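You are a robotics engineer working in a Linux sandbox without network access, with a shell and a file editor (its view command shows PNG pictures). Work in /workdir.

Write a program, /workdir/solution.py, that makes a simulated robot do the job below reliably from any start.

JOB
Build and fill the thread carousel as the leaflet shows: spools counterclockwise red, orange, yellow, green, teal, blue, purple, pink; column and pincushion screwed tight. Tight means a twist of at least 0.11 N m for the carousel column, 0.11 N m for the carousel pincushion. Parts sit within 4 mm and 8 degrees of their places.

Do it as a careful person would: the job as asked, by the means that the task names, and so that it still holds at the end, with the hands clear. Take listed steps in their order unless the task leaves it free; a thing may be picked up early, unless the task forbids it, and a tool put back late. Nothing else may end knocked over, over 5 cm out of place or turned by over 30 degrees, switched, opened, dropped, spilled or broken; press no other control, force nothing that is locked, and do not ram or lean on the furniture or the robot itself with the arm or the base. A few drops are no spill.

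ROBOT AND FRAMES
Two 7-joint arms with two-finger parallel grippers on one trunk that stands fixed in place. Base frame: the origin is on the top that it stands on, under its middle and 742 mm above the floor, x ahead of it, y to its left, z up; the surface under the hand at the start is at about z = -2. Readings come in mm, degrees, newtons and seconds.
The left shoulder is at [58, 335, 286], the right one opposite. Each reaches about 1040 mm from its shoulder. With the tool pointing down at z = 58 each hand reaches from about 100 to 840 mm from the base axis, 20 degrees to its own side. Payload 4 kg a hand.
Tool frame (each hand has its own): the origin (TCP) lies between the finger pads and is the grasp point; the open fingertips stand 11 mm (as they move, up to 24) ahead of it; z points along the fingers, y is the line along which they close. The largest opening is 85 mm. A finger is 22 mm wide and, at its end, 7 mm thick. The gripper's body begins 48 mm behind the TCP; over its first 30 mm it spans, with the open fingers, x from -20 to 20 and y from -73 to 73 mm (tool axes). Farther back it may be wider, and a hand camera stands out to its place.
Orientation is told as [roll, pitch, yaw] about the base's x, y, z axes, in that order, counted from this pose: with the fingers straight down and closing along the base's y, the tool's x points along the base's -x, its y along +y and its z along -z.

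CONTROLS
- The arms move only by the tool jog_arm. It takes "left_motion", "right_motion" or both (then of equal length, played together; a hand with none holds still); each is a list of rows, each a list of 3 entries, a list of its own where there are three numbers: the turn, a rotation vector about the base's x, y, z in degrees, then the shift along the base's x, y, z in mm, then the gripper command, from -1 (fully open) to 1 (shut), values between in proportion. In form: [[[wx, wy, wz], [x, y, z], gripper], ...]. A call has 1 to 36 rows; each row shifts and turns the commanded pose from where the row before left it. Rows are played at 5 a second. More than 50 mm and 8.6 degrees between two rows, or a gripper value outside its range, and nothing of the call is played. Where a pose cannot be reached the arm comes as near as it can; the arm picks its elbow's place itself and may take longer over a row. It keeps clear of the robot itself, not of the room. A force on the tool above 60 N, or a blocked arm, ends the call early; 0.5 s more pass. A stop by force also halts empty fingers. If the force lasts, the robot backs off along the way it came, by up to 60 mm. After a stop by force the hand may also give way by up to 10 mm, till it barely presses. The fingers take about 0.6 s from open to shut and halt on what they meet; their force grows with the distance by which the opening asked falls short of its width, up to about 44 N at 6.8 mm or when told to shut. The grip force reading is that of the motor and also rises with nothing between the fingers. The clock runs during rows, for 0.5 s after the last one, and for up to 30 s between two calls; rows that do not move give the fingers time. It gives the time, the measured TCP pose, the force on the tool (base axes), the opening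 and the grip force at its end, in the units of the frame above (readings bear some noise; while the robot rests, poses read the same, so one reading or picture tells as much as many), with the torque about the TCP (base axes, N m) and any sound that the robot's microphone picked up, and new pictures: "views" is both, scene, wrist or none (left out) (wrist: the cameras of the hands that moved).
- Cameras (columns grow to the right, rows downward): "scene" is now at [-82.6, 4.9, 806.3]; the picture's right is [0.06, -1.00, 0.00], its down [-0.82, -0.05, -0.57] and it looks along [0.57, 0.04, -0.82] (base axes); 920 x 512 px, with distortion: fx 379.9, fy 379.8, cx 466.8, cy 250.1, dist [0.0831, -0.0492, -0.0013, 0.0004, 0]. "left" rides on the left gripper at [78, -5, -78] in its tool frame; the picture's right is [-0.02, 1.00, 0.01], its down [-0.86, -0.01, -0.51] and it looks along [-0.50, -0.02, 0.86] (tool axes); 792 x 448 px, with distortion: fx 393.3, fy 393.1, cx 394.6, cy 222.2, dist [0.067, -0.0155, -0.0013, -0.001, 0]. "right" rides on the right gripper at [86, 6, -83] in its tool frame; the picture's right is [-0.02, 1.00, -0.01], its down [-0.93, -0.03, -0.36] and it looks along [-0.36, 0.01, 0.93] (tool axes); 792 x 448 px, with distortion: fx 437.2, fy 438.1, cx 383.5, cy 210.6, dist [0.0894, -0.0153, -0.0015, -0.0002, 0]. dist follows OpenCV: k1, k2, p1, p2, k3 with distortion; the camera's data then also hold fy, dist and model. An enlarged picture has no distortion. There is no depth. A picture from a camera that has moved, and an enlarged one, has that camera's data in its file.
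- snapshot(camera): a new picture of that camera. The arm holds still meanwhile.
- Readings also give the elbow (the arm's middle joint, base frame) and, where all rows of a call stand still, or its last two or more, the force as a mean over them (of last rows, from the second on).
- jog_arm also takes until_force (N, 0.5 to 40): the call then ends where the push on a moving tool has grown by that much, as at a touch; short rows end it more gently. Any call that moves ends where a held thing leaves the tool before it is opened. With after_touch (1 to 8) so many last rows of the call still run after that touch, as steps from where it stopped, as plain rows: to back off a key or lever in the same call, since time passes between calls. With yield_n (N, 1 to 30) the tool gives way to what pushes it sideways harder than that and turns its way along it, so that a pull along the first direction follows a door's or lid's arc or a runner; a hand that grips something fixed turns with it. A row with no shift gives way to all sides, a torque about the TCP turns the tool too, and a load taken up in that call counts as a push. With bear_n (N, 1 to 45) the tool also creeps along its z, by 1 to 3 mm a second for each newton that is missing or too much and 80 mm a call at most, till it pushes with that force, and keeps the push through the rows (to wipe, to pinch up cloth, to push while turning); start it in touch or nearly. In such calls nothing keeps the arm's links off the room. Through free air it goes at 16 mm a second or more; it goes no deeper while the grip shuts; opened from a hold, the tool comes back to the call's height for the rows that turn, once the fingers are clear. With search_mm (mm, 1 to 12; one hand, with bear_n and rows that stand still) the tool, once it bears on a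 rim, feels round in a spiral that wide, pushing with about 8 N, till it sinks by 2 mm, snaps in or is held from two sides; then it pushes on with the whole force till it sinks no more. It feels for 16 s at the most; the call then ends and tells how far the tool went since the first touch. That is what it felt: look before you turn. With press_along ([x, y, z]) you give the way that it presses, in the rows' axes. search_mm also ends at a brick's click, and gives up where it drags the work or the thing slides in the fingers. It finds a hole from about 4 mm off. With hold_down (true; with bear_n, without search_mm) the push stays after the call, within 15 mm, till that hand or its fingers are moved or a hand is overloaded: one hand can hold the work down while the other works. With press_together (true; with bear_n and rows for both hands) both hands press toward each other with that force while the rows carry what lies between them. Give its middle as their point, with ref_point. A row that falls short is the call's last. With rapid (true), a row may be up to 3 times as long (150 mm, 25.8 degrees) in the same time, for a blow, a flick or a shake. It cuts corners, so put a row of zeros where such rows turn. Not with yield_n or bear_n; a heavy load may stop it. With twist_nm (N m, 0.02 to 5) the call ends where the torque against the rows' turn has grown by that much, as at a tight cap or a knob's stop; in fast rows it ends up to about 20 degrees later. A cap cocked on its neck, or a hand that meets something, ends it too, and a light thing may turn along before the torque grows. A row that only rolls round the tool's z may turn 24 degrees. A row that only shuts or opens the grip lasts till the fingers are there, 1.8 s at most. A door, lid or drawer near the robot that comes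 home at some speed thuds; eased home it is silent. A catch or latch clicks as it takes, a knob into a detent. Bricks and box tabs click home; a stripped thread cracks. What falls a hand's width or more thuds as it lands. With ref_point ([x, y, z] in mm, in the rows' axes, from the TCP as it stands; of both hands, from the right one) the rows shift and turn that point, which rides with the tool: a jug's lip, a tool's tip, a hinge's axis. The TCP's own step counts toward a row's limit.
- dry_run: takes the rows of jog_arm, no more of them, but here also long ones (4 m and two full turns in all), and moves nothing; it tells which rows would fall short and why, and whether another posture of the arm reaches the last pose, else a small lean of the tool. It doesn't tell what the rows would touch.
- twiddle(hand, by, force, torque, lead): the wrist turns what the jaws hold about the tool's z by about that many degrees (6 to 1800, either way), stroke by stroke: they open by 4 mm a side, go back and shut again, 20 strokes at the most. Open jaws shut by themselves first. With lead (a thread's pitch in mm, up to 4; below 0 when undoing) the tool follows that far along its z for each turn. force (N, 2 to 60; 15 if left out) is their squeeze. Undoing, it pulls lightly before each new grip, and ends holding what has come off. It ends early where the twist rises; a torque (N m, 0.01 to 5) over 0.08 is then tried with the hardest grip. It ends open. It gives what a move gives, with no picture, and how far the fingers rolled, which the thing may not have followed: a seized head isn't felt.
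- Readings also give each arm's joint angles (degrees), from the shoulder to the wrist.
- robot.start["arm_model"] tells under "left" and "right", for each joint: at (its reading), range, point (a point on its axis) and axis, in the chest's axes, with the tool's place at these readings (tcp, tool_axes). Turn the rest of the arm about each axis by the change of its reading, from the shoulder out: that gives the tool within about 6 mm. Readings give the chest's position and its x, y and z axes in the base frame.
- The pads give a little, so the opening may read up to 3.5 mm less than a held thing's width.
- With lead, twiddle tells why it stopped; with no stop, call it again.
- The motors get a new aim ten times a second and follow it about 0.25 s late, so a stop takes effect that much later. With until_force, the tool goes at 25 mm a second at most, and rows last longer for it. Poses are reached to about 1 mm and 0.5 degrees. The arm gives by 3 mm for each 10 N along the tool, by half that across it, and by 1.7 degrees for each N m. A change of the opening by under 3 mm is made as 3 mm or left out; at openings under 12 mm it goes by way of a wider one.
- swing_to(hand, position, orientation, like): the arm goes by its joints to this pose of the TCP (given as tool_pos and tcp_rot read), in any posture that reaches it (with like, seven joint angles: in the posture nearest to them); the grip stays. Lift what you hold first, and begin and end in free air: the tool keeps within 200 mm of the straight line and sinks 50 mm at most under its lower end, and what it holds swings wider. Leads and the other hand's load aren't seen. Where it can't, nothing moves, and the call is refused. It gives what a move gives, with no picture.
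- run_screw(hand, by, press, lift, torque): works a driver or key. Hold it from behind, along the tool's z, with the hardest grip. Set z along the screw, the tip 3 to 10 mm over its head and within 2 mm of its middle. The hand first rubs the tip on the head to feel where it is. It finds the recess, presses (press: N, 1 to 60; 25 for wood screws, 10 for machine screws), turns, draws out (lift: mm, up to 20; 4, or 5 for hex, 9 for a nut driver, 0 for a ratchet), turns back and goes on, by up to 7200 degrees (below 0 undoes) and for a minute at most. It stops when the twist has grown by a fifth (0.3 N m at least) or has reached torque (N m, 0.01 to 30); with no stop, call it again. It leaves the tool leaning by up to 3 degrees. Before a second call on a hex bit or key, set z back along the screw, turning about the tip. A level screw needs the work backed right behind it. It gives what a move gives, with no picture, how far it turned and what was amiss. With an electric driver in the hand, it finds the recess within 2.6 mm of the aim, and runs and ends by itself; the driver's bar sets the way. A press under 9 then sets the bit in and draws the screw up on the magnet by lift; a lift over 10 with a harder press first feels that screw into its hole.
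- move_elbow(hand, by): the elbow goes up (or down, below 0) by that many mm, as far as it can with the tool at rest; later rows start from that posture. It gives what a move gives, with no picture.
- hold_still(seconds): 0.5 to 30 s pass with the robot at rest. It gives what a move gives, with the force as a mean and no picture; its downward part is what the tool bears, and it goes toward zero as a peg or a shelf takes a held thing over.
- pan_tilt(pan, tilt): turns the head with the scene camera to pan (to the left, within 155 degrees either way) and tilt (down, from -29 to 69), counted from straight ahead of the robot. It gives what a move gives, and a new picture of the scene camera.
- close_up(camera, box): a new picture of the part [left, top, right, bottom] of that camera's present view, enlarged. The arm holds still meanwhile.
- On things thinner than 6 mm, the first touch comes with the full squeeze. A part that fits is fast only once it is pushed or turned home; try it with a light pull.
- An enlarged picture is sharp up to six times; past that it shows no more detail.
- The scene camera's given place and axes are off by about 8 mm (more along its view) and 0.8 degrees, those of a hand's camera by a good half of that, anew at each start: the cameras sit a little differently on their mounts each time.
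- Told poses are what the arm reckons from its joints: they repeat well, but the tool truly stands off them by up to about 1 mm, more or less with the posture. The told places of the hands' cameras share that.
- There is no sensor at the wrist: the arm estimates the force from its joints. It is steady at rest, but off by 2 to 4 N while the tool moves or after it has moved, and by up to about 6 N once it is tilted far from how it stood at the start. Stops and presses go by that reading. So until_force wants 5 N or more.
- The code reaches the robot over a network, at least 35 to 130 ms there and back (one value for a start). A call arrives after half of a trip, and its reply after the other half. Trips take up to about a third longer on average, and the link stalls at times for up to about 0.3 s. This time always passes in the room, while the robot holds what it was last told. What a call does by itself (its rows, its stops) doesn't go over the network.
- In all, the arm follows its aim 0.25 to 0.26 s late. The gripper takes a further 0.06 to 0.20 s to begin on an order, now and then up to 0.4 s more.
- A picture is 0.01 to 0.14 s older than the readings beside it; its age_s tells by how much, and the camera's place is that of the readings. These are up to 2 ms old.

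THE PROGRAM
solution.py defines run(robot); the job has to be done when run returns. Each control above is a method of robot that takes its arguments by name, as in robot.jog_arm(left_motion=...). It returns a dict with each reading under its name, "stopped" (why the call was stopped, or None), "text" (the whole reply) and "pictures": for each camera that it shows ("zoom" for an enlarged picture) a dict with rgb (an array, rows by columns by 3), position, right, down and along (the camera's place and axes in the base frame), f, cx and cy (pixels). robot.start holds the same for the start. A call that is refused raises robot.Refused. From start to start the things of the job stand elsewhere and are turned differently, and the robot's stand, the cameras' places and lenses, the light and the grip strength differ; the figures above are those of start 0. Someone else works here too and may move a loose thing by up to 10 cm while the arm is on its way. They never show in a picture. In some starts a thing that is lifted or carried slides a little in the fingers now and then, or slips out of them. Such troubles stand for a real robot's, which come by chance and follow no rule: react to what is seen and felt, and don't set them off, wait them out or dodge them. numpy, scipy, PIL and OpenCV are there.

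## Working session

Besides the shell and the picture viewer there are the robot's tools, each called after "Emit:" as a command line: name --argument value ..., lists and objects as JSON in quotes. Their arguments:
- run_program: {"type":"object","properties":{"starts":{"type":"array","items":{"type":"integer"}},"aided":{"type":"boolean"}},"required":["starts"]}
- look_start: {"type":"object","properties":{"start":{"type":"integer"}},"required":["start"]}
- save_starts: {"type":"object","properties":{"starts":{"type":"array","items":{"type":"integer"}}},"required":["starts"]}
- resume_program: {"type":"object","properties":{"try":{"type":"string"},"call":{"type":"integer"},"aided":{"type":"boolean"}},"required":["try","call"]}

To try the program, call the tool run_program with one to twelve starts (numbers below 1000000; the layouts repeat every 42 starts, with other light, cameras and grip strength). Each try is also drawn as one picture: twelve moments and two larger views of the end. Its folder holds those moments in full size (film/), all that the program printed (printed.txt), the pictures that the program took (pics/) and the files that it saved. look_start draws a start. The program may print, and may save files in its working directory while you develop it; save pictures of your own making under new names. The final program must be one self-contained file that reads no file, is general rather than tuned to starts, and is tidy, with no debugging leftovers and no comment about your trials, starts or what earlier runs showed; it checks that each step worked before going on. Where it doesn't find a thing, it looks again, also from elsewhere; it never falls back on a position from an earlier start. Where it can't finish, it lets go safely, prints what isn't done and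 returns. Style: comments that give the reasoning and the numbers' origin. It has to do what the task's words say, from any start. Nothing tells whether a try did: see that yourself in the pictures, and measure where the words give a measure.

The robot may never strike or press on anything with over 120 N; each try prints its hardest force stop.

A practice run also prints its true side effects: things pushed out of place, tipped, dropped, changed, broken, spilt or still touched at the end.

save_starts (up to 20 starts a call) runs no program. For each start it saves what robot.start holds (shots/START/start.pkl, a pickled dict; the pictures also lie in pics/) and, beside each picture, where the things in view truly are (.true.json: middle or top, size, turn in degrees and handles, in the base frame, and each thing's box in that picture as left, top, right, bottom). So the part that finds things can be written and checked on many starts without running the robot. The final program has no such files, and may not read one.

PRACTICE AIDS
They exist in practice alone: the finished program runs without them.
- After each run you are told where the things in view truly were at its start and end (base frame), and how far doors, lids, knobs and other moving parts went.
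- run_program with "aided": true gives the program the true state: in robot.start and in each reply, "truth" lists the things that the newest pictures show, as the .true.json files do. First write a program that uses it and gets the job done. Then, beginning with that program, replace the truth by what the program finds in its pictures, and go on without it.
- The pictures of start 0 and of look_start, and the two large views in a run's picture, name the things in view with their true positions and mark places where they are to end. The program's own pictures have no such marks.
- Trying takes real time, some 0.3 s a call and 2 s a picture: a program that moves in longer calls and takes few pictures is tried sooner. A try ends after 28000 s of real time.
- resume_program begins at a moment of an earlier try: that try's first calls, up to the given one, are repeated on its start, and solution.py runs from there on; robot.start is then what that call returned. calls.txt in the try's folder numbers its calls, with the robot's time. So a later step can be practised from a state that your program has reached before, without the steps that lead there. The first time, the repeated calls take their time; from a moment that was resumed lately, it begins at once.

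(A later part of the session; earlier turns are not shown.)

View /workdir/pics/m.png

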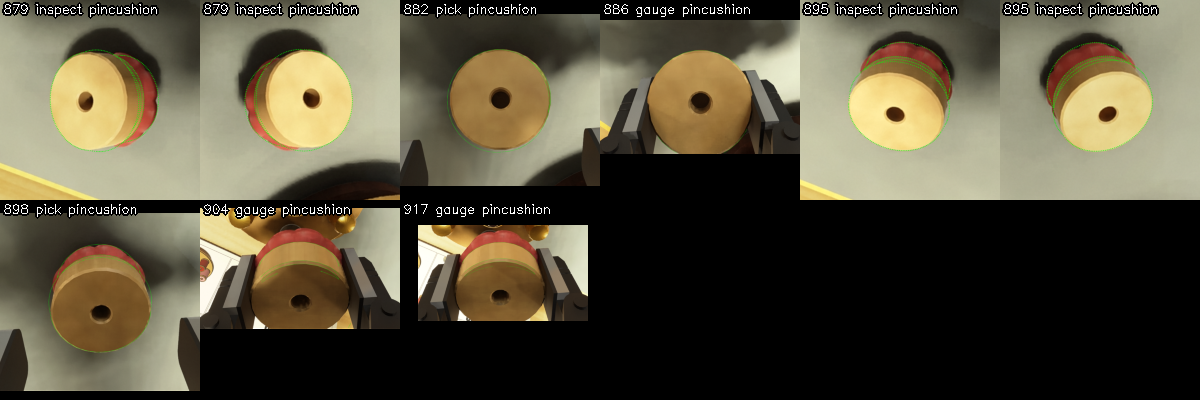

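```bash
cd /workdir && ls && wc -l src/* && cat build.sh
```

```text
__pycache__
build.sh
data
dev.py
devlib.py
e1.py
e2.py
e3.py
e4.py
e5.py
e6.py
e7.py
e8.py
ed.py
mem.log
mon.log
mon.sh
mont.py
pics
rect.py
runs
sh.py
shots
showtruth.py
solution.py
src
start0
t1.py
t10.py
t11.py
t12.py
t13.py
t14.py
t15.py
t16.py
t17.py
t18.py
t19.py
t2.py
t20.py
t21.py
t22.py
t23.py
t24.py
t25.py
t26.py
t27.py
t28.py
t29.py
t3.py
t30.py
t31.py
t32.py
t33.py
t4.py
t5.py
t6.py
t7.py
t8.py
t9.py
tail_drop.py
tail_final.py
tail_full.py
tail_grip.py
tail_sv.py
tail_x.py
tr.sh
tune.py
vw.py
   11 src/00_head.py
   89 src/10_geometry.py
  141 src/20_shapes.py
   38 src/22_dims.py
  245 src/30_vision.py
  291 src/40_robot.py
  110 src/50_bench.py
  216 src/55_find.py
  146 src/60_plan.py
  208 src/70_job.py
  126 src/75_handle.py
  261 src/80_build.py
 1882 total
#!/bin/bash
# build.sh [dev tail]  -> solution.py
cd /workdir; cat src/[0-9]*.py "$@" > solution.py; python3 -m py_compile solution.py && wc -l solution.py
```

```bash
cd /workdir && cat src/00_head* src/10_geometry* src/20_shapes* src/22_dims*
```

```text
"""Builds and fills the thread carousel."""
import copy
import itertools

import cv2
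import numpy as np
from scipy.optimize import least_squares, linear_sum_assignment
from scipy.spatial.transform import Rotation

DEBUG = False #DEV
def log(*a, level=1): print(*a) #DEV

# ---------------------------------------------------------------- geometry

UP = np.array([0.0, 0.0, 1.0])


def norm(v):
    return np.linalg.norm(v, axis=-1)


def unit(v):
    v = np.asarray(v, float)
    return v / np.maximum(norm(v), 1e-12)[..., None]


def level(degrees):
    """The level direction with this bearing."""
    a = np.radians(degrees)
    return np.stack([np.cos(a), np.sin(a), np.zeros_like(a)], -1)


def bearing(v):
    return np.degrees(np.arctan2(v[1], v[0]))


def wrap(degrees):
    return (degrees + 180.0) % 360.0 - 180.0


def turn(rotvec):
    """The rotation matrix of a rotation vector in degrees."""
    return cv2.Rodrigues(np.radians(np.asarray(rotvec, float)))[0]


def rotvec_of(matrix):
    return Rotation.from_matrix(matrix).as_rotvec(degrees=True)


def angle(a, b):
    return np.degrees(np.arccos(np.clip(unit(a) @ unit(b), -1.0, 1.0)))


def swing(a, b):
    """The rotation vector of the least turn that takes direction a to b."""
    axis = np.cross(a, b)
    if norm(axis) < 1e-9:
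        axis = np.cross(a, [0.6, 0.8, 0.0])
    return unit(axis) * angle(a, b)


class Pose:
    """A frame: its origin p, and its axes as the columns of R."""

    def __init__(self, p=(0.0, 0.0, 0.0), R=np.eye(3)):
        self.p = np.array(p, float)
        self.R = R

    def __matmul__(self, other):
        R = self.R @ other.R
        # Squaring the axes up keeps rounding errors from growing along chains of poses.
        return Pose(self.out(other.p), 1.5 * R - 0.5 * R @ R.T @ R)

    def inverse(self):
        return Pose(-self.p @ self.R, self.R.T)

    def out(self, points):
        return np.asarray(points) @ self.R.T + self.p

    def into(self, points):
        return (np.asarray(points) - self.p) @ self.R

    def shifted(self, by):
        return Pose(self.p + by, self.R)

    def turned(self, rotvec, about):
        R = turn(rotvec)
        return Pose(about + R @ (self.p - about), R @ self.R)

    def spun(self, degrees):
        return Pose(self.p, self.R @ turn(UP * degrees))

    @property
    def axis(self):
        return self.R[:, 2]

    @property
    def tilt(self):
        return angle(self.axis, UP)


# ---------------------------------------------------------------- the parts

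class Shape:
    """A part made of turned bodies, in its own frame (z up its axis, 0 at its foot).

    A profile lists (radius, height) from the foot's inside, outwards, up and in again.
    A third number weighs how plainly that rim shows as a line (1 if left out).
    `pegs` are further bodies, each as (x, y, profile).
    """

    def __init__(self, name, profile, pegs=(), period=0, reversible=False):
        self.name, self.profile, self.pegs = name, profile, list(pegs)
        self.period, self.reversible = period, reversible
        rims, walls = [], []
        for x, y, points in [(0.0, 0.0, profile), *pegs]:
            rz = np.array([p[:2] for p in points], float)
            normals = unit(np.diff(rz, axis=0)[:, ::-1] * [1, -1])
            below, above = np.vstack([normals[:1], normals]), np.vstack([normals, normals[-1:]])
            rims += [(x, y, *p[:2], (*p, 1.0)[2], *a, *b) for p, a, b in zip(points, below, above)]
            walls += [(x, y, *a, *b) for a, b in zip(rz, np.roll(rz, -1, 0))]
        self.rims, self.walls = np.array(rims), np.array(walls)
        self.radius, self.height = self.rims[:, 2].max(), self.rims[:, 3].max()
        self.middle = UP * self.height / 2
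        self.reach = np.hypot(self.radius, self.height / 2)
        self.skin = self._skin(3.0 if self.radius < 30 else 5.0)
        self.line_length = 2.0 * self.outline(np.array([200.0, 0.0, 400.0]), 2.0)[2].sum()

    def carrying(self, loads):
        """This shape together with others, each given with the place of its foot."""
        bodies = [(x, y, [(r, height + z, *weight) for r, height, *weight in shape.profile])
                  for shape, (x, y, z) in loads]
        return Shape(self.name, self.profile, self.pegs + bodies, self.period)

    def _skin(self, step):
        """Points all over the surface, for clearances."""
        points = []
        for x, y, r0, z0, r1, z1 in self.walls:
            count = int(np.ceil(np.hypot(r1 - r0, z1 - z0) / step))
            for share in np.arange(count) / max(count, 1):
                r, z = r0 + share * (r1 - r0), z0 + share * (z1 - z0)
                around = np.linspace(0, 360, int(2 * np.pi * r / step) + 3, endpoint=False)
                points.append(level(around) * r + [x, y, z])
        return np.vstack(points)

    def hides(self, points, eye):
        """Which of the points (own frame) this shape hides from the eye: rays against cones."""
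        x, y, r0, z0, r1, z1 = self.walls.T
        ray = eye - points
        px, py, pz = points[:, :1] - x, points[:, 1:2] - y, points[:, 2:]
        dz = np.where(np.abs(ray[:, 2:]) < 1e-3, 1e-3, ray[:, 2:])
        # At the share s of a wall's length, the ray is at the wall's height for t = t0 + s t1.
        t0, t1 = (z0 - pz) / dz, (z1 - z0) / dz
        ax, ay, bx, by = px + t0 * ray[:, :1], py + t0 * ray[:, 1:2], t1 * ray[:, :1], t1 * ray[:, 1:2]
        a = bx * bx + by * by - (r1 - r0) ** 2
        b = ax * bx + ay * by - r0 * (r1 - r0)
        square = b * b - a * (ax * ax + ay * ay - r0 * r0)
        root, a = np.sqrt(np.maximum(square, 0)), np.where(np.abs(a) < 1e-9, 1e-9, a)
        hidden = False
        for s in ((-b + root) / a, (-b - root) / a):
            t = t0 + s * t1
            hidden = hidden | (square > 0) & (s >= 0) & (s <= 1) & (t > 0) & (t < 1)
        return hidden.any(1)

    def outline(self, eye, step):
        """The lines seen from the eye (own frame), as points, tangents and weights."""
        rims = self.rims[self.rims[:, 2] > 0]
        counts = np.maximum(6, 2 * np.pi * rims[:, 2] / step).astype(int)
        x, y, r, z, weight, ar, az, br, bz = np.repeat(rims, counts, 0).T
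        out = level(np.concatenate([np.arange(n) * 360.0 / n for n in counts]))
        points = [out * r[:, None] + np.c_[x, y, z]]
        tangents = [out[:, [1, 0, 2]] * [-1, 1, 0]]
        below, above = out * ar[:, None] + UP * az[:, None], out * br[:, None] + UP * bz[:, None]
        normals = [unit(below + above)]
        # Even a smooth rim shows where the surface turns away from the eye.
        fold = (below * (eye - points[0])).sum(1) * (above * (eye - points[0])).sum(1) < 0
        weights = [np.maximum(weight, 0.6 * fold)]
        # A wall shows as the two lines along which the sight grazes it.
        x, y, r0, z0, r1, z1 = self.walls[self.walls[:, 5] - self.walls[:, 3] > 1.5].T
        slope = (r1 - r0) / (z1 - z0)
        cosine = (r0 + slope * (eye[2] - z0)) / (np.hypot(eye[0] - x, eye[1] - y) + 1e-9)
        counts = np.where(np.abs(cosine) < 0.9, np.round((z1 - z0) * norm(unit(eye)[:2]) / step), 0)
        i = np.repeat(np.arange(len(x)), counts.astype(int))
        rise = (np.arange(len(i)) - np.searchsorted(i, i) + 0.5) / counts[i] * (z1 - z0)[i]
        for side in (-1, 1):
            out = level(np.degrees(np.arctan2(eye[1] - y, eye[0] - x)[i] + side * np.arccos(cosine[i])))
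            points.append(out * (r0[i] + slope[i] * rise)[:, None] + np.c_[x[i], y[i], z0[i] + rise])
            tangents.append(unit(out * slope[i, None] + UP))
            normals.append(out)
            weights.append(np.ones(len(i)))
        points, tangents, normals, weights = map(np.concatenate, (points, tangents, normals, weights))
        seen = weights > 0
        seen[seen] = ~self.hides((points + 0.05 * normals)[seen], eye)
        return points[seen], tangents[seen], weights[seen]

    def lowest(self, R):
        """The height of the lowest point over the origin, when turned by R."""
        x, y, r, z = self.rims[:, :4].T
        return np.min(np.c_[x, y, z] @ R[2] - r * np.hypot(R[2, 0], R[2, 1]))


class Wire:
    """A thing known by its straight edges, given as chains of corners."""

    period = 360

    def __init__(self, name, *chains):
        self.name = name
        self.edges = np.array([pair for chain in chains for pair in zip(chain, chain[1:])], float)
        self.middle = self.edges.mean((0, 1))
        self.reach = norm(self.edges - self.middle).max()
        self.skin = self.outline(None, 3.0)[0]

    def outline(self, eye, step):
        lines = [np.linspace(a, b, int(norm(b - a) / step) + 2) for a, b in self.edges]
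        tangents = np.concatenate([unit(np.gradient(line, axis=0)) for line in lines])
        return np.concatenate(lines), tangents, np.ones(len(tangents))


class Slab(Wire):
    """A level rectangle with a border. It hides what stands low behind it."""

    def __init__(self, name, half, border):
        signs = np.array([(1, 1), (-1, 1), (-1, -1), (1, -1), (1, 1)])
        super().__init__(name, *(np.c_[signs * (half - inset), np.zeros(5)] for inset in (0, border)))
        self.half, self.radius, self.height = half, self.reach, 0.0

    def hides(self, points, eye):
        crossing = points + (eye - points) * points[:, 2:] / (points[:, 2:] - eye[2])
        return (points[:, 2] < -2) & (np.abs(crossing[:, :2]) < self.half).all(1)


def circle_of(profile, radius, bearings):
    return [(*(level(b) * radius)[:2], profile) for b in bearings]


def stud(top):
    """The end of a 10 mm spindle: 12 mm of M8 thread, both steps chamfered."""
    return [(5, top - 13, 0.5), (4, top - 12, 0.5), (3.9, top - 1.2, 0.5), (3, top), (0, top)]


# Sizes in mm, measured on the parts with calibrated hand cameras.
BORE = 5.3
BASE = Shape("base", [(0, 0), (70, 0, 0.3), (70, 10), (66, 14, 0), (58, 15), (54, 20), (5, 20, 0.3), *stud(75)])
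RING = Shape("bearing ring", [(BORE, 0, 0.5), (16, 0, 0.5), (17, 1), (17, 11), (16, 12, 0.5), (BORE, 12)],
             reversible=True)
LARGE = Shape("large turntable",
              [(BORE, 0, 0.3), (89, 0, 0), (90, 1, 0.4), (90, 7), (89, 8, 0.6), (20, 8, 0.2), (18, 10, 0),
               (18, 29), (17, 30, 0.6), (BORE, 30, 2)],
              circle_of([(2.9, 8, 0.4), (2.9, 38.8, 0.7), (1.75, 40, 0.7), (0, 40)], 68, range(0, 360, 45)),
              period=45)
SPOOL = Shape("spool", [(3.3, 0), (4.55, -0.1), (12.4, -0.1), (15, 0, 0.7), (15.5, 1, 0.4), (15.5, 3, 0.7),
                        (14.4, 4.6, 0.5), (14.4, 39.4, 0.5), (15.5, 41, 0.7), (15.5, 43, 0.4), (15, 44, 0.7),
                        (12.4, 44.1), (4.55, 44.1), (3.3, 44)], reversible=True)
COLUMN = Shape("column", [(4, 0), (12, 0, 0.3), (13, 1, 0.7), (13, 18, 0.1), (11.3, 20, 0), (13, 22, 0.5),
                          (13, 49), (12, 50, 0.7), (5, 50, 0.5), *stud(106)])
SMALL = Shape("small turntable",
              [(BORE, 0, 0.3), (59, 0, 0), (60, 1, 0.4), (60, 7), (59, 8, 0.6), (20, 8, 0.2), (18, 10, 0),
               (18, 27), (17, 28, 0.6), (BORE, 28, 2)],
              circle_of([(2.7, 8, 0.4), (2.7, 24, 0.7), (1.7, 25, 0.7), (0, 25)], 44, (0, 120, 240))
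              + circle_of([(6.2, 8, 0.4), (6.2, 22), (4.2, 24, 0.7), (0, 24)], 44, (60, 180, 300)),
              period=120)
BOBBIN = Shape("bobbin", [(3, 0), (10.5, 0), (10.5, 1, 0.5), (9.7, 1, 0.4), (9.7, 11, 0.4), (10.5, 11, 0.5),
                          (10.5, 12), (3, 12)], reversible=True)
THIMBLE = Shape("thimble", [(7, 0), (10.1, 0, 0.7), (10.2, 2.2, 0.7), (9.4, 2.8, 0), (9, 17.1, 0),
                            (7.45, 20.8, 0.7), (0, 22)])
COLLAR = Shape("collar", [(BORE, 0), (10, 0, 0.7), (11, 1), (11, 15), (10, 16, 0.7), (BORE, 16)], reversible=True)
CUSHION = Shape("pincushion", [(4, 0), (21.2, 0, 0.3), (22.2, 1), (22.2, 15, 0.7), (21.2, 16, 0.5), (19, 16, 0),
                               (23.9, 22.5, 0), (22.4, 29, 0), (16.8, 34, 0), (9, 36.2, 0), (0, 36.2)])
# The heights of the faces that are wide enough for a fallen part to stay on.
TOPS = {BASE: 20, LARGE: 8, SPOOL: 44, SMALL: 8}

# The mat lies on the table; its grey field has a border of 6 mm.
MAT_HALF, MAT_THICKNESS = np.array([145.0, 380.0]), 10.0
MAT = Slab("mat", MAT_HALF, 6.0)
# The leaflet leans back by 30 degrees on its easel; the origin is under its lower edge.
EASEL_HALF, EASEL_HEIGHT = 212.0, 266.0
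EASEL = Wire("easel", [(0, 212, 4), (-152, 212, 266), (-152, -212, 266), (0, -212, 4), (0, 212, 4)],
             [(-80, 212, 3), (-192, 212, 3), (-192, -212, 3), (-80, -212, 3)])
```

```bash
cd /workdir && cat src/30_vision* src/50_bench*
```

```text
# ---------------------------------------------------------------- seeing

FAINT = 0.015  # slope of log brightness per pixel that just stands out from the grain


class Picture:
    """An enlarged picture: a plain pinhole view from the pose `eye` (right, down, along)."""

    def __init__(self, data, error=Pose()):
        self.rgb = data["rgb"]
        self.f, self.centre = data["f"], np.array([data["cx"], data["cy"]])
        self.size = np.array(self.rgb.shape[1::-1])
        self.told = camera_pose(data)
        self.eye = self.told @ error
        self.covered = np.zeros(self.rgb.shape[:2], np.uint8)
        self._tones, self._strokes = {}, {}

    def project(self, points):
        q = self.eye.into(points)
        return q[..., :2] / np.maximum(q[..., 2:], 1.0) * self.f + self.centre

    def ray(self, pixels):
        q = (np.asarray(pixels) - self.centre) / self.f
        return q @ self.eye.R[:, :2].T + self.eye.axis

    def on_level(self, pixels, z):
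        ray = self.ray(pixels)
        return self.eye.p + ray * (z - self.eye.p[2]) / ray[..., 2:]

    def scale(self, point):
        """Pixels to the millimetre at that point."""
        return self.f / max(self.eye.into(point)[2], 1.0)

    def shows(self, pixels):
        inside = ((pixels > 3) & (pixels < self.size - 4)).all(-1)
        u, v = np.clip(pixels, 0, self.size - 1).astype(int).T
        return inside & (self.covered[v, u] == 0)

    def cover(self, points):
        """Marks what lies behind a convex body with these corners as not to be used."""
        hull = cv2.convexHull(np.clip(self.project(points), -2e4, 2e4).astype(np.int32))
        cv2.fillConvexPoly(self.covered, hull, 1)

    def without(self, parts):
        """A copy in which the lines of these parts are not to be used, so that only what else is there counts."""
        rest = copy.copy(self)
        rest.covered, rest._strokes = self.covered.copy(), {}
        for part in parts:
            if self.eye.into(part.middle)[2] > part.shape.reach:
                others = [other for other in in_line(self, part.shape, part.pose, parts) if other is not part]
                for pixel in trace(self, part.shape, part.pose, 2.0, others)[1].round().astype(int).tolist():
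                    cv2.circle(rest.covered, pixel, int(1.5 + 0.8 * self.scale(part.middle)), 1, -1)
        return rest

    def smoothed(self, shrink):
        """Log brightness, so that an edge counts the same in the shade as in the light."""
        return np.log(cv2.GaussianBlur(self.rgb.astype(np.float32), (0, 0), 0.5 * shrink + 0.3) + 30.0)

    def tones(self, shrink):
        if shrink not in self._tones:
            self._tones[shrink] = self.smoothed(shrink)
        return self._tones[shrink]

    def strokes(self, shrink, faint=FAINT):
        """Edge directions as doubled angles, of length 1 on a clear edge, on a coarser grid."""
        if (shrink, faint) not in self._strokes:
            tones = self.smoothed(shrink)[::shrink, ::shrink]
            gx, gy = (cv2.Scharr(tones, -1, *d) / 32 for d in ((1, 0), (0, 1)))
            field = np.dstack([(gx * gx - gy * gy).mean(2), 2 * (gx * gy).mean(2)])
            field /= (gx * gx + gy * gy).mean(2)[..., None] + shrink * faint ** 2
            field[self.covered[::shrink, ::shrink] > 0] = 0
            self._strokes[shrink, faint] = field
        return self._strokes[shrink, faint]


def camera_pose(data):
    axes = np.array([data["right"], data["down"], data["along"]]).T
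    return Pose(data["position"], Rotation.from_matrix(axes).as_matrix())


def trace(picture, shape, pose, spacing, others=()):
    """The shape's lines in the picture: own points, pixels, normals and weights."""
    step = spacing / picture.scale(pose.out(shape.middle))
    own, tangents, weights = shape.outline(pose.into(picture.eye.p), step)
    points = pose.out(own)
    pixels = picture.project(points)
    along = picture.project(pose.out(own + 0.01 * step * tangents)) - pixels
    seen = picture.shows(pixels)
    for other in others:
        seen[seen] = ~other.shape.hides(other.pose.into(points[seen]), other.pose.into(picture.eye.p))
    weights = weights * np.minimum(norm(along) / (0.01 * spacing), 1.0)
    return own[seen], pixels[seen], unit(along[seen, ::-1] * [1, -1]), weights[seen]


def in_line(picture, shape, pose, others):
    """Those of the others that may hide some of the shape."""
    eye, middle = picture.eye.p, pose.out(shape.middle)
    sight = middle + unit(eye - middle) * np.arange(0, min(norm(eye - middle), 300), 5.0)[:, None]
    return [other for other in others if other.distance(sight).min() < shape.reach]


def edges_across(picture, pixels, normals, span):
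    """Up to five edges on each normal within `span` pixels: their offsets and how sure (0..1)."""
    shrink = max(1, int(span / 10))
    offsets = np.arange(-int(span / shrink) - 2, int(span / shrink) + 3) * shrink
    tangents = normals[:, ::-1] * [1, -1]
    line = pixels[:, None] + offsets[:, None] * normals[:, None]
    left, mid, right = (
        cv2.remap(picture.tones(shrink), (line + k * shrink * tangents[:, None]).astype(np.float32),
                  None, cv2.INTER_LINEAR, borderMode=cv2.BORDER_REPLICATE) for k in (-1.5, 0, 1.5))
    mean = (left + mid + right) / 3
    across = (((mean[:, 2:] - mean[:, :-2]) / 2) ** 2).mean(2)
    along = (((right - left)[:, 1:-1] / 3) ** 2).mean(2)
    slope = np.sqrt(across)
    a, b, c = slope[:, :-2], slope[:, 1:-1], slope[:, 2:]
    sure = (across / (across + 8 * along + FAINT ** 2))[:, 1:-1] ** 2 * ((b > a) & (b >= c))
    where = offsets[2:-2] + shrink * np.clip((c - a) / (2 * (2 * b - a - c) + 1e-9), -0.5, 0.5)
    best = np.argsort(-sure / (1 + np.abs(where) / span), 1)[:, :5]
    return np.take_along_axis(where, best, 1), np.take_along_axis(sure, best, 1)


class Fit:
    """A pose found in pictures. `score` is the share of the shape's lines that lie on edges,
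    `length` how much line was in view (mm), and `matches` holds the matched points
    with their normals, their places along these, the trust in them and their weights."""

    def __init__(self, shape, pose, score=0.0, length=0.0, matches=()):
        self.shape, self.pose, self.score, self.length, self.matches = shape, pose, score, length, matches

    @property
    def pin_score(self):
        """The score of a turntable's pins and their loads alone: all that is over the disc and outside the hub."""
        if not self.matches:
            return 0.0
        own, _, _, trust, weights = self.matches
        pins = (own[:, 2] > 8.5) & (norm(own[:, :2]) > 28)
        return trust[pins].sum() / (weights[pins].sum() + 5)


def refine(pictures, shape, pose, slack=2.0, tilt=20.0, height=20.0, others=(), prior=None):
    """Draws the shape's lines onto the edges of the pictures, from up to `slack` mm away.

    `tilt` (degrees) and `height` (mm) tell how far the pose is expected to differ in these
    from `prior`, which is the starting pose unless given.
    """
    prior = prior or pose
    stiffness = np.diag(1 / np.array([tilt, tilt, 30.0, 30.0, 30.0, height]) ** 2)
    finest = max(picture.scale(pose.out(shape.middle)) for picture in pictures)
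    hiding = [in_line(picture, shape, pose, others) for picture in pictures]
    rounds = max(2, int(np.log2(max(slack * finest, 1.0))) + 1)
    for blur in np.geomspace(slack, 1.0 / finest, rounds).tolist() + [1.0 / finest]:
        middle = pose.out(shape.middle)
        found = []
        for picture, others in zip(pictures, hiding):
            scale = picture.scale(middle)
            spacing = np.clip(scale * shape.reach / 30, 3.0, 8.0)
            own, pixels, normals, weights = trace(picture, shape, pose, spacing, others)
            if len(own) < 12:
                continue
            width = max(blur * scale, 1.0)
            points = pose.out(own)
            q = picture.eye.into(points)
            pull = np.c_[normals, -(normals * q[:, :2]).sum(1) / q[:, 2]] * picture.f / q[:, 2:]
            pull = pull @ picture.eye.R.T
            jacobian = np.c_[np.radians(np.cross(points - middle, pull)), pull]
            found.append((jacobian, *edges_across(picture, pixels, normals, 2.5 * width), weights,
                          np.full(len(own), width), weights * spacing / scale,
                          own, normals, (pixels * normals).sum(1)))
        if not found:
            return Fit(shape, pose)
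        jacobian, offsets, sure, weights, widths, lengths, own, normals, places = map(np.concatenate, zip(*found))
        drift = np.r_[swing(prior.axis, pose.axis), middle - prior.out(shape.middle)]
        step = np.zeros(6)
        for narrowing in (1.0, 1.0, 0.85, 0.85, 0.7, 0.7):
            width = np.maximum(widths * narrowing, 1.0)
            near = sure * np.exp(-0.5 * ((offsets - (jacobian @ step)[:, None]) / width[:, None]) ** 2)
            aim = (near * offsets).sum(1) / (near.sum(1) + 1e-9)
            trust = weights * near.max(1)
            # Neighbouring points share their errors, so a point counts as a tenth of a measurement.
            weighted = jacobian.T * (0.1 * trust / width ** 2)
            step = np.linalg.solve(weighted @ jacobian + stiffness, weighted @ aim - stiffness @ drift)
        if not shape.period:
            step[:3] -= pose.axis * (step[:3] @ pose.axis)
        pose = pose.turned(step[:3], middle).shifted(step[3:])
    # Matches count only if they run in several directions: a table's edge fits one side of anything.
    score = min(trust.sum(), 3 * np.sqrt(abs(np.linalg.det((normals.T * trust) @ normals)))) / weights.sum()
    return Fit(shape, pose, score, lengths.sum(), (own, normals, places + aim, trust, weights))


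def sweep(picture, shape, pose, span, grain, others=()):
    """Slides the shape's lines over the picture by up to `span` mm, in steps of about
    `grain` mm. Gives the map of their agreement with its edges, and its step in pixels."""
    scale = picture.scale(pose.out(shape.middle))
    shrink = max(1, int(round(scale * grain)))
    reach = int(span * scale / shrink) + 1
    _, pixels, normals, weights = trace(picture, shape, pose, 1.5 * shrink, others)
    if len(pixels) < 12:
        return np.zeros((1, 1)), shrink
    cells = np.round(pixels / shrink).astype(int)
    low, high = cells.min(0), cells.max(0) + 1
    stencil = np.zeros((*(high - low)[::-1], 2), np.float32)
    nx, ny = normals.T
    np.add.at(stencil, tuple((cells - low).T[::-1]), np.c_[nx * nx - ny * ny, 2 * nx * ny] * weights[:, None])
    field = cv2.copyMakeBorder(picture.strokes(shrink), *[reach + 1] * 4, cv2.BORDER_CONSTANT)
    window = field[low[1] + 1:high[1] + 2 * reach + 1, low[0] + 1:high[0] + 2 * reach + 1]
    return cv2.matchTemplate(window, stencil, cv2.TM_CCORR) / weights.sum(), shrink


def slide(picture, shape, pose, span, grain=1.0, others=()):
    """The best agreement of a sweep, and the pose, at the same height, that has it."""
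    agreement, shrink = sweep(picture, shape, pose, span, grain, others)
    _, best, _, cell = cv2.minMaxLoc(agreement)
    middle = pose.out(shape.middle)
    pixel = picture.project(middle) + (np.array(cell) - len(agreement) // 2) * shrink
    return best, pose.shifted(picture.on_level(pixel, middle[2]) - middle)


def locate(pictures, shape, guesses, span, grain=1.5, best=3, others=(), **priors):
    """The best fit from these guesses, each up to `span` mm off; they are sifted in the first picture."""
    hiding = in_line(pictures[0], shape, guesses[0], others)
    tries = sorted((slide(pictures[0], shape, guess, span, grain, hiding) for guess in guesses), key=lambda t: -t[0])
    fits = [refine(pictures, shape, pose, 2 * grain, others=others, **priors) for _, pose in tries[:best]]
    return max(fits, key=lambda fit: fit.score)


def calibrate(sightings, error, leeway):
    """Finds a camera's mounting error from fits of things at known places.

    `sightings` lists (picture, fit, place). All places may be off together by about `leeway` mm.
    Gives the error, that shift, and the worst picture's mean miss in mm.
    """
    def misses(x):
        for picture, fit, place in sightings:
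            picture.eye = picture.told @ Pose(x[:3], turn(x[3:6]))
            own, normals, places, trust, _ = fit.matches
            pixels = picture.project(place.out(own) + x[6:])
            yield ((pixels * normals).sum(1) - places) * np.sqrt(trust) / picture.scale(place.p)

    # The cameras sit within about 8 mm and 0.8 degrees of their told poses.
    spread = np.repeat([8.0, 0.8, leeway], 3)
    start = np.r_[error.p, rotvec_of(error.R), 0, 0, 0]
    x = least_squares(lambda x: np.concatenate([*misses(x), 0.5 * x / spread]), start, loss="soft_l1").x
    return Pose(x[:3], turn(x[3:6])), x[6:], max(np.abs(miss).mean() for miss in misses(x))


# ---------------------------------------------------------------- the bench

class Part:
    def __init__(self, shape, pose, colour=None):
        self.shape, self.pose, self.colour = shape, pose, colour

    def __str__(self):
        return f"{self.colour} {self.shape.name}" if self.colour else self.shape.name

    @property
    def middle(self):
        return self.pose.out(self.shape.middle)

    @property
    def skin(self):
        return self.pose.out(self.shape.skin)

    @property
    def lowest(self):
        return self.pose.p[2] + self.shape.lowest(self.pose.R)

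    def distance(self, points):
        """How far the points are from the cylinder round this part; below 0 inside it."""
        own = self.pose.into(points) - self.shape.middle
        return outside(np.stack([norm(own[..., :2]) - self.shape.radius,
                                 np.abs(own[..., 2]) - self.shape.height / 2], -1))


def outside(excess):
    """The signed distance from a box, given by how much each coordinate lies beyond it."""
    return norm(np.maximum(excess, 0)) + np.minimum(excess.max(-1), 0)


def clearance(tool, boxes, parts, least=30.0):
    """The least distance of the hand from these parts, if it is under `least`."""
    centres, halves = boxes.mean(1), np.ptp(boxes, axis=1) / 2
    for part in parts:
        near = outside(np.abs(tool.into(part.middle) - centres) - halves) < part.shape.reach + least
        if least > 0 and near.any():
            points = tool.into(part.skin)
            low, high = boxes[near, 0].min(0) - least, boxes[near, 1].max(0) + least
            points = points[((points > low) & (points < high)).all(1)]
            least = outside(np.abs(points[:, None] - centres[near]) - halves[near]).min(initial=least)
    return least


def gap(part, parts, least=30.0):
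    """The least distance of one part from these others, if it is under `least`."""
    near = [other for other in parts if part.distance(other.middle) < other.shape.reach + least]
    return min([least] + [part.distance(other.skin).min() for other in near])


class Bench:
    """What is known of the work place. `built` is the carousel so far, base first.
    `loose` is None until the other parts have been looked for. `missed` lists parts that seemed
    to be there but did not stand a close look, and `balked` the tool poses of grasps that failed."""

    def __init__(self, mat, easel, base):
        self.mat, self.easel, self.built, self.loose = mat, easel, [base], None
        self.missed, self.balked = [], []

    @property
    def parts(self):
        return self.built + (self.loose or [])

    def besides(self, *parts):
        return [part for part in self.parts if part not in parts]

    def off_mat(self, points):
        return outside(np.abs(self.mat.pose.into(points)[..., :2]) - MAT_HALF)

    def floor(self, points):
        """The height of the mat or the table under the points. The mat's edge is known to 1.5 mm."""
        return self.mat.pose.p[2] - MAT_THICKNESS * (self.off_mat(points) > 1.5)

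    def raised(self, part):
        """Whether the part lies on another one."""
        return part.lowest > self.mat.pose.p[2] + 5

    def levels(self, part):
        """The heights on which a part that was seen about here may rest."""
        return [part.lowest] if self.raised(part) else set(self.floor(ball(part.middle, 30)))

    def off_easel(self, points):
        x, y, z = np.moveaxis(self.easel.pose.into(points), -1, 0)
        return outside(np.stack([0.866 * x + 0.5 * z - 3, np.abs(y) - EASEL_HALF, z - EASEL_HEIGHT], -1))

    def headroom(self, points):
        """The least distance of the points from mat, table and easel, and from parts not yet seen."""
        unseen = COLUMN.height if self.loose is None else 0.0
        return min((points[:, 2] - self.floor(points)).min() - unseen, self.off_easel(points).min() - 3)

    def room(self, tool, boxes):
        """The least distance of the hand from mat, table and easel."""
        return clearance(tool, boxes, [self.mat, self.easel], min(30.0, self.headroom(tool.out(corners(boxes)))))

    def orient(self, part, before=None):
        """Of two like ends, the top is the upper one. On a lying part it is the one that
        was the top `before`, or else the outer one, as on a part that toppled off the mat."""
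        axis = part.pose.axis
        hint = axis @ before.axis if before else self.off_mat(part.middle + axis) - self.off_mat(part.middle)
        if part.shape.reversible and axis[2] + 0.4 * hint < 0:
            part.pose = part.pose @ Pose(UP * part.shape.height, DOWN)

    def cells(self):
        """The mat and the table round it in six overlapping boxes, each by its corners."""
        return [self.mat.pose.out(corners(np.array([[x - 135, y - 195, -10], [x + 135, y + 195, 20]])))
                for y in (310, 0, -310) for x in (-95, 105)]
```

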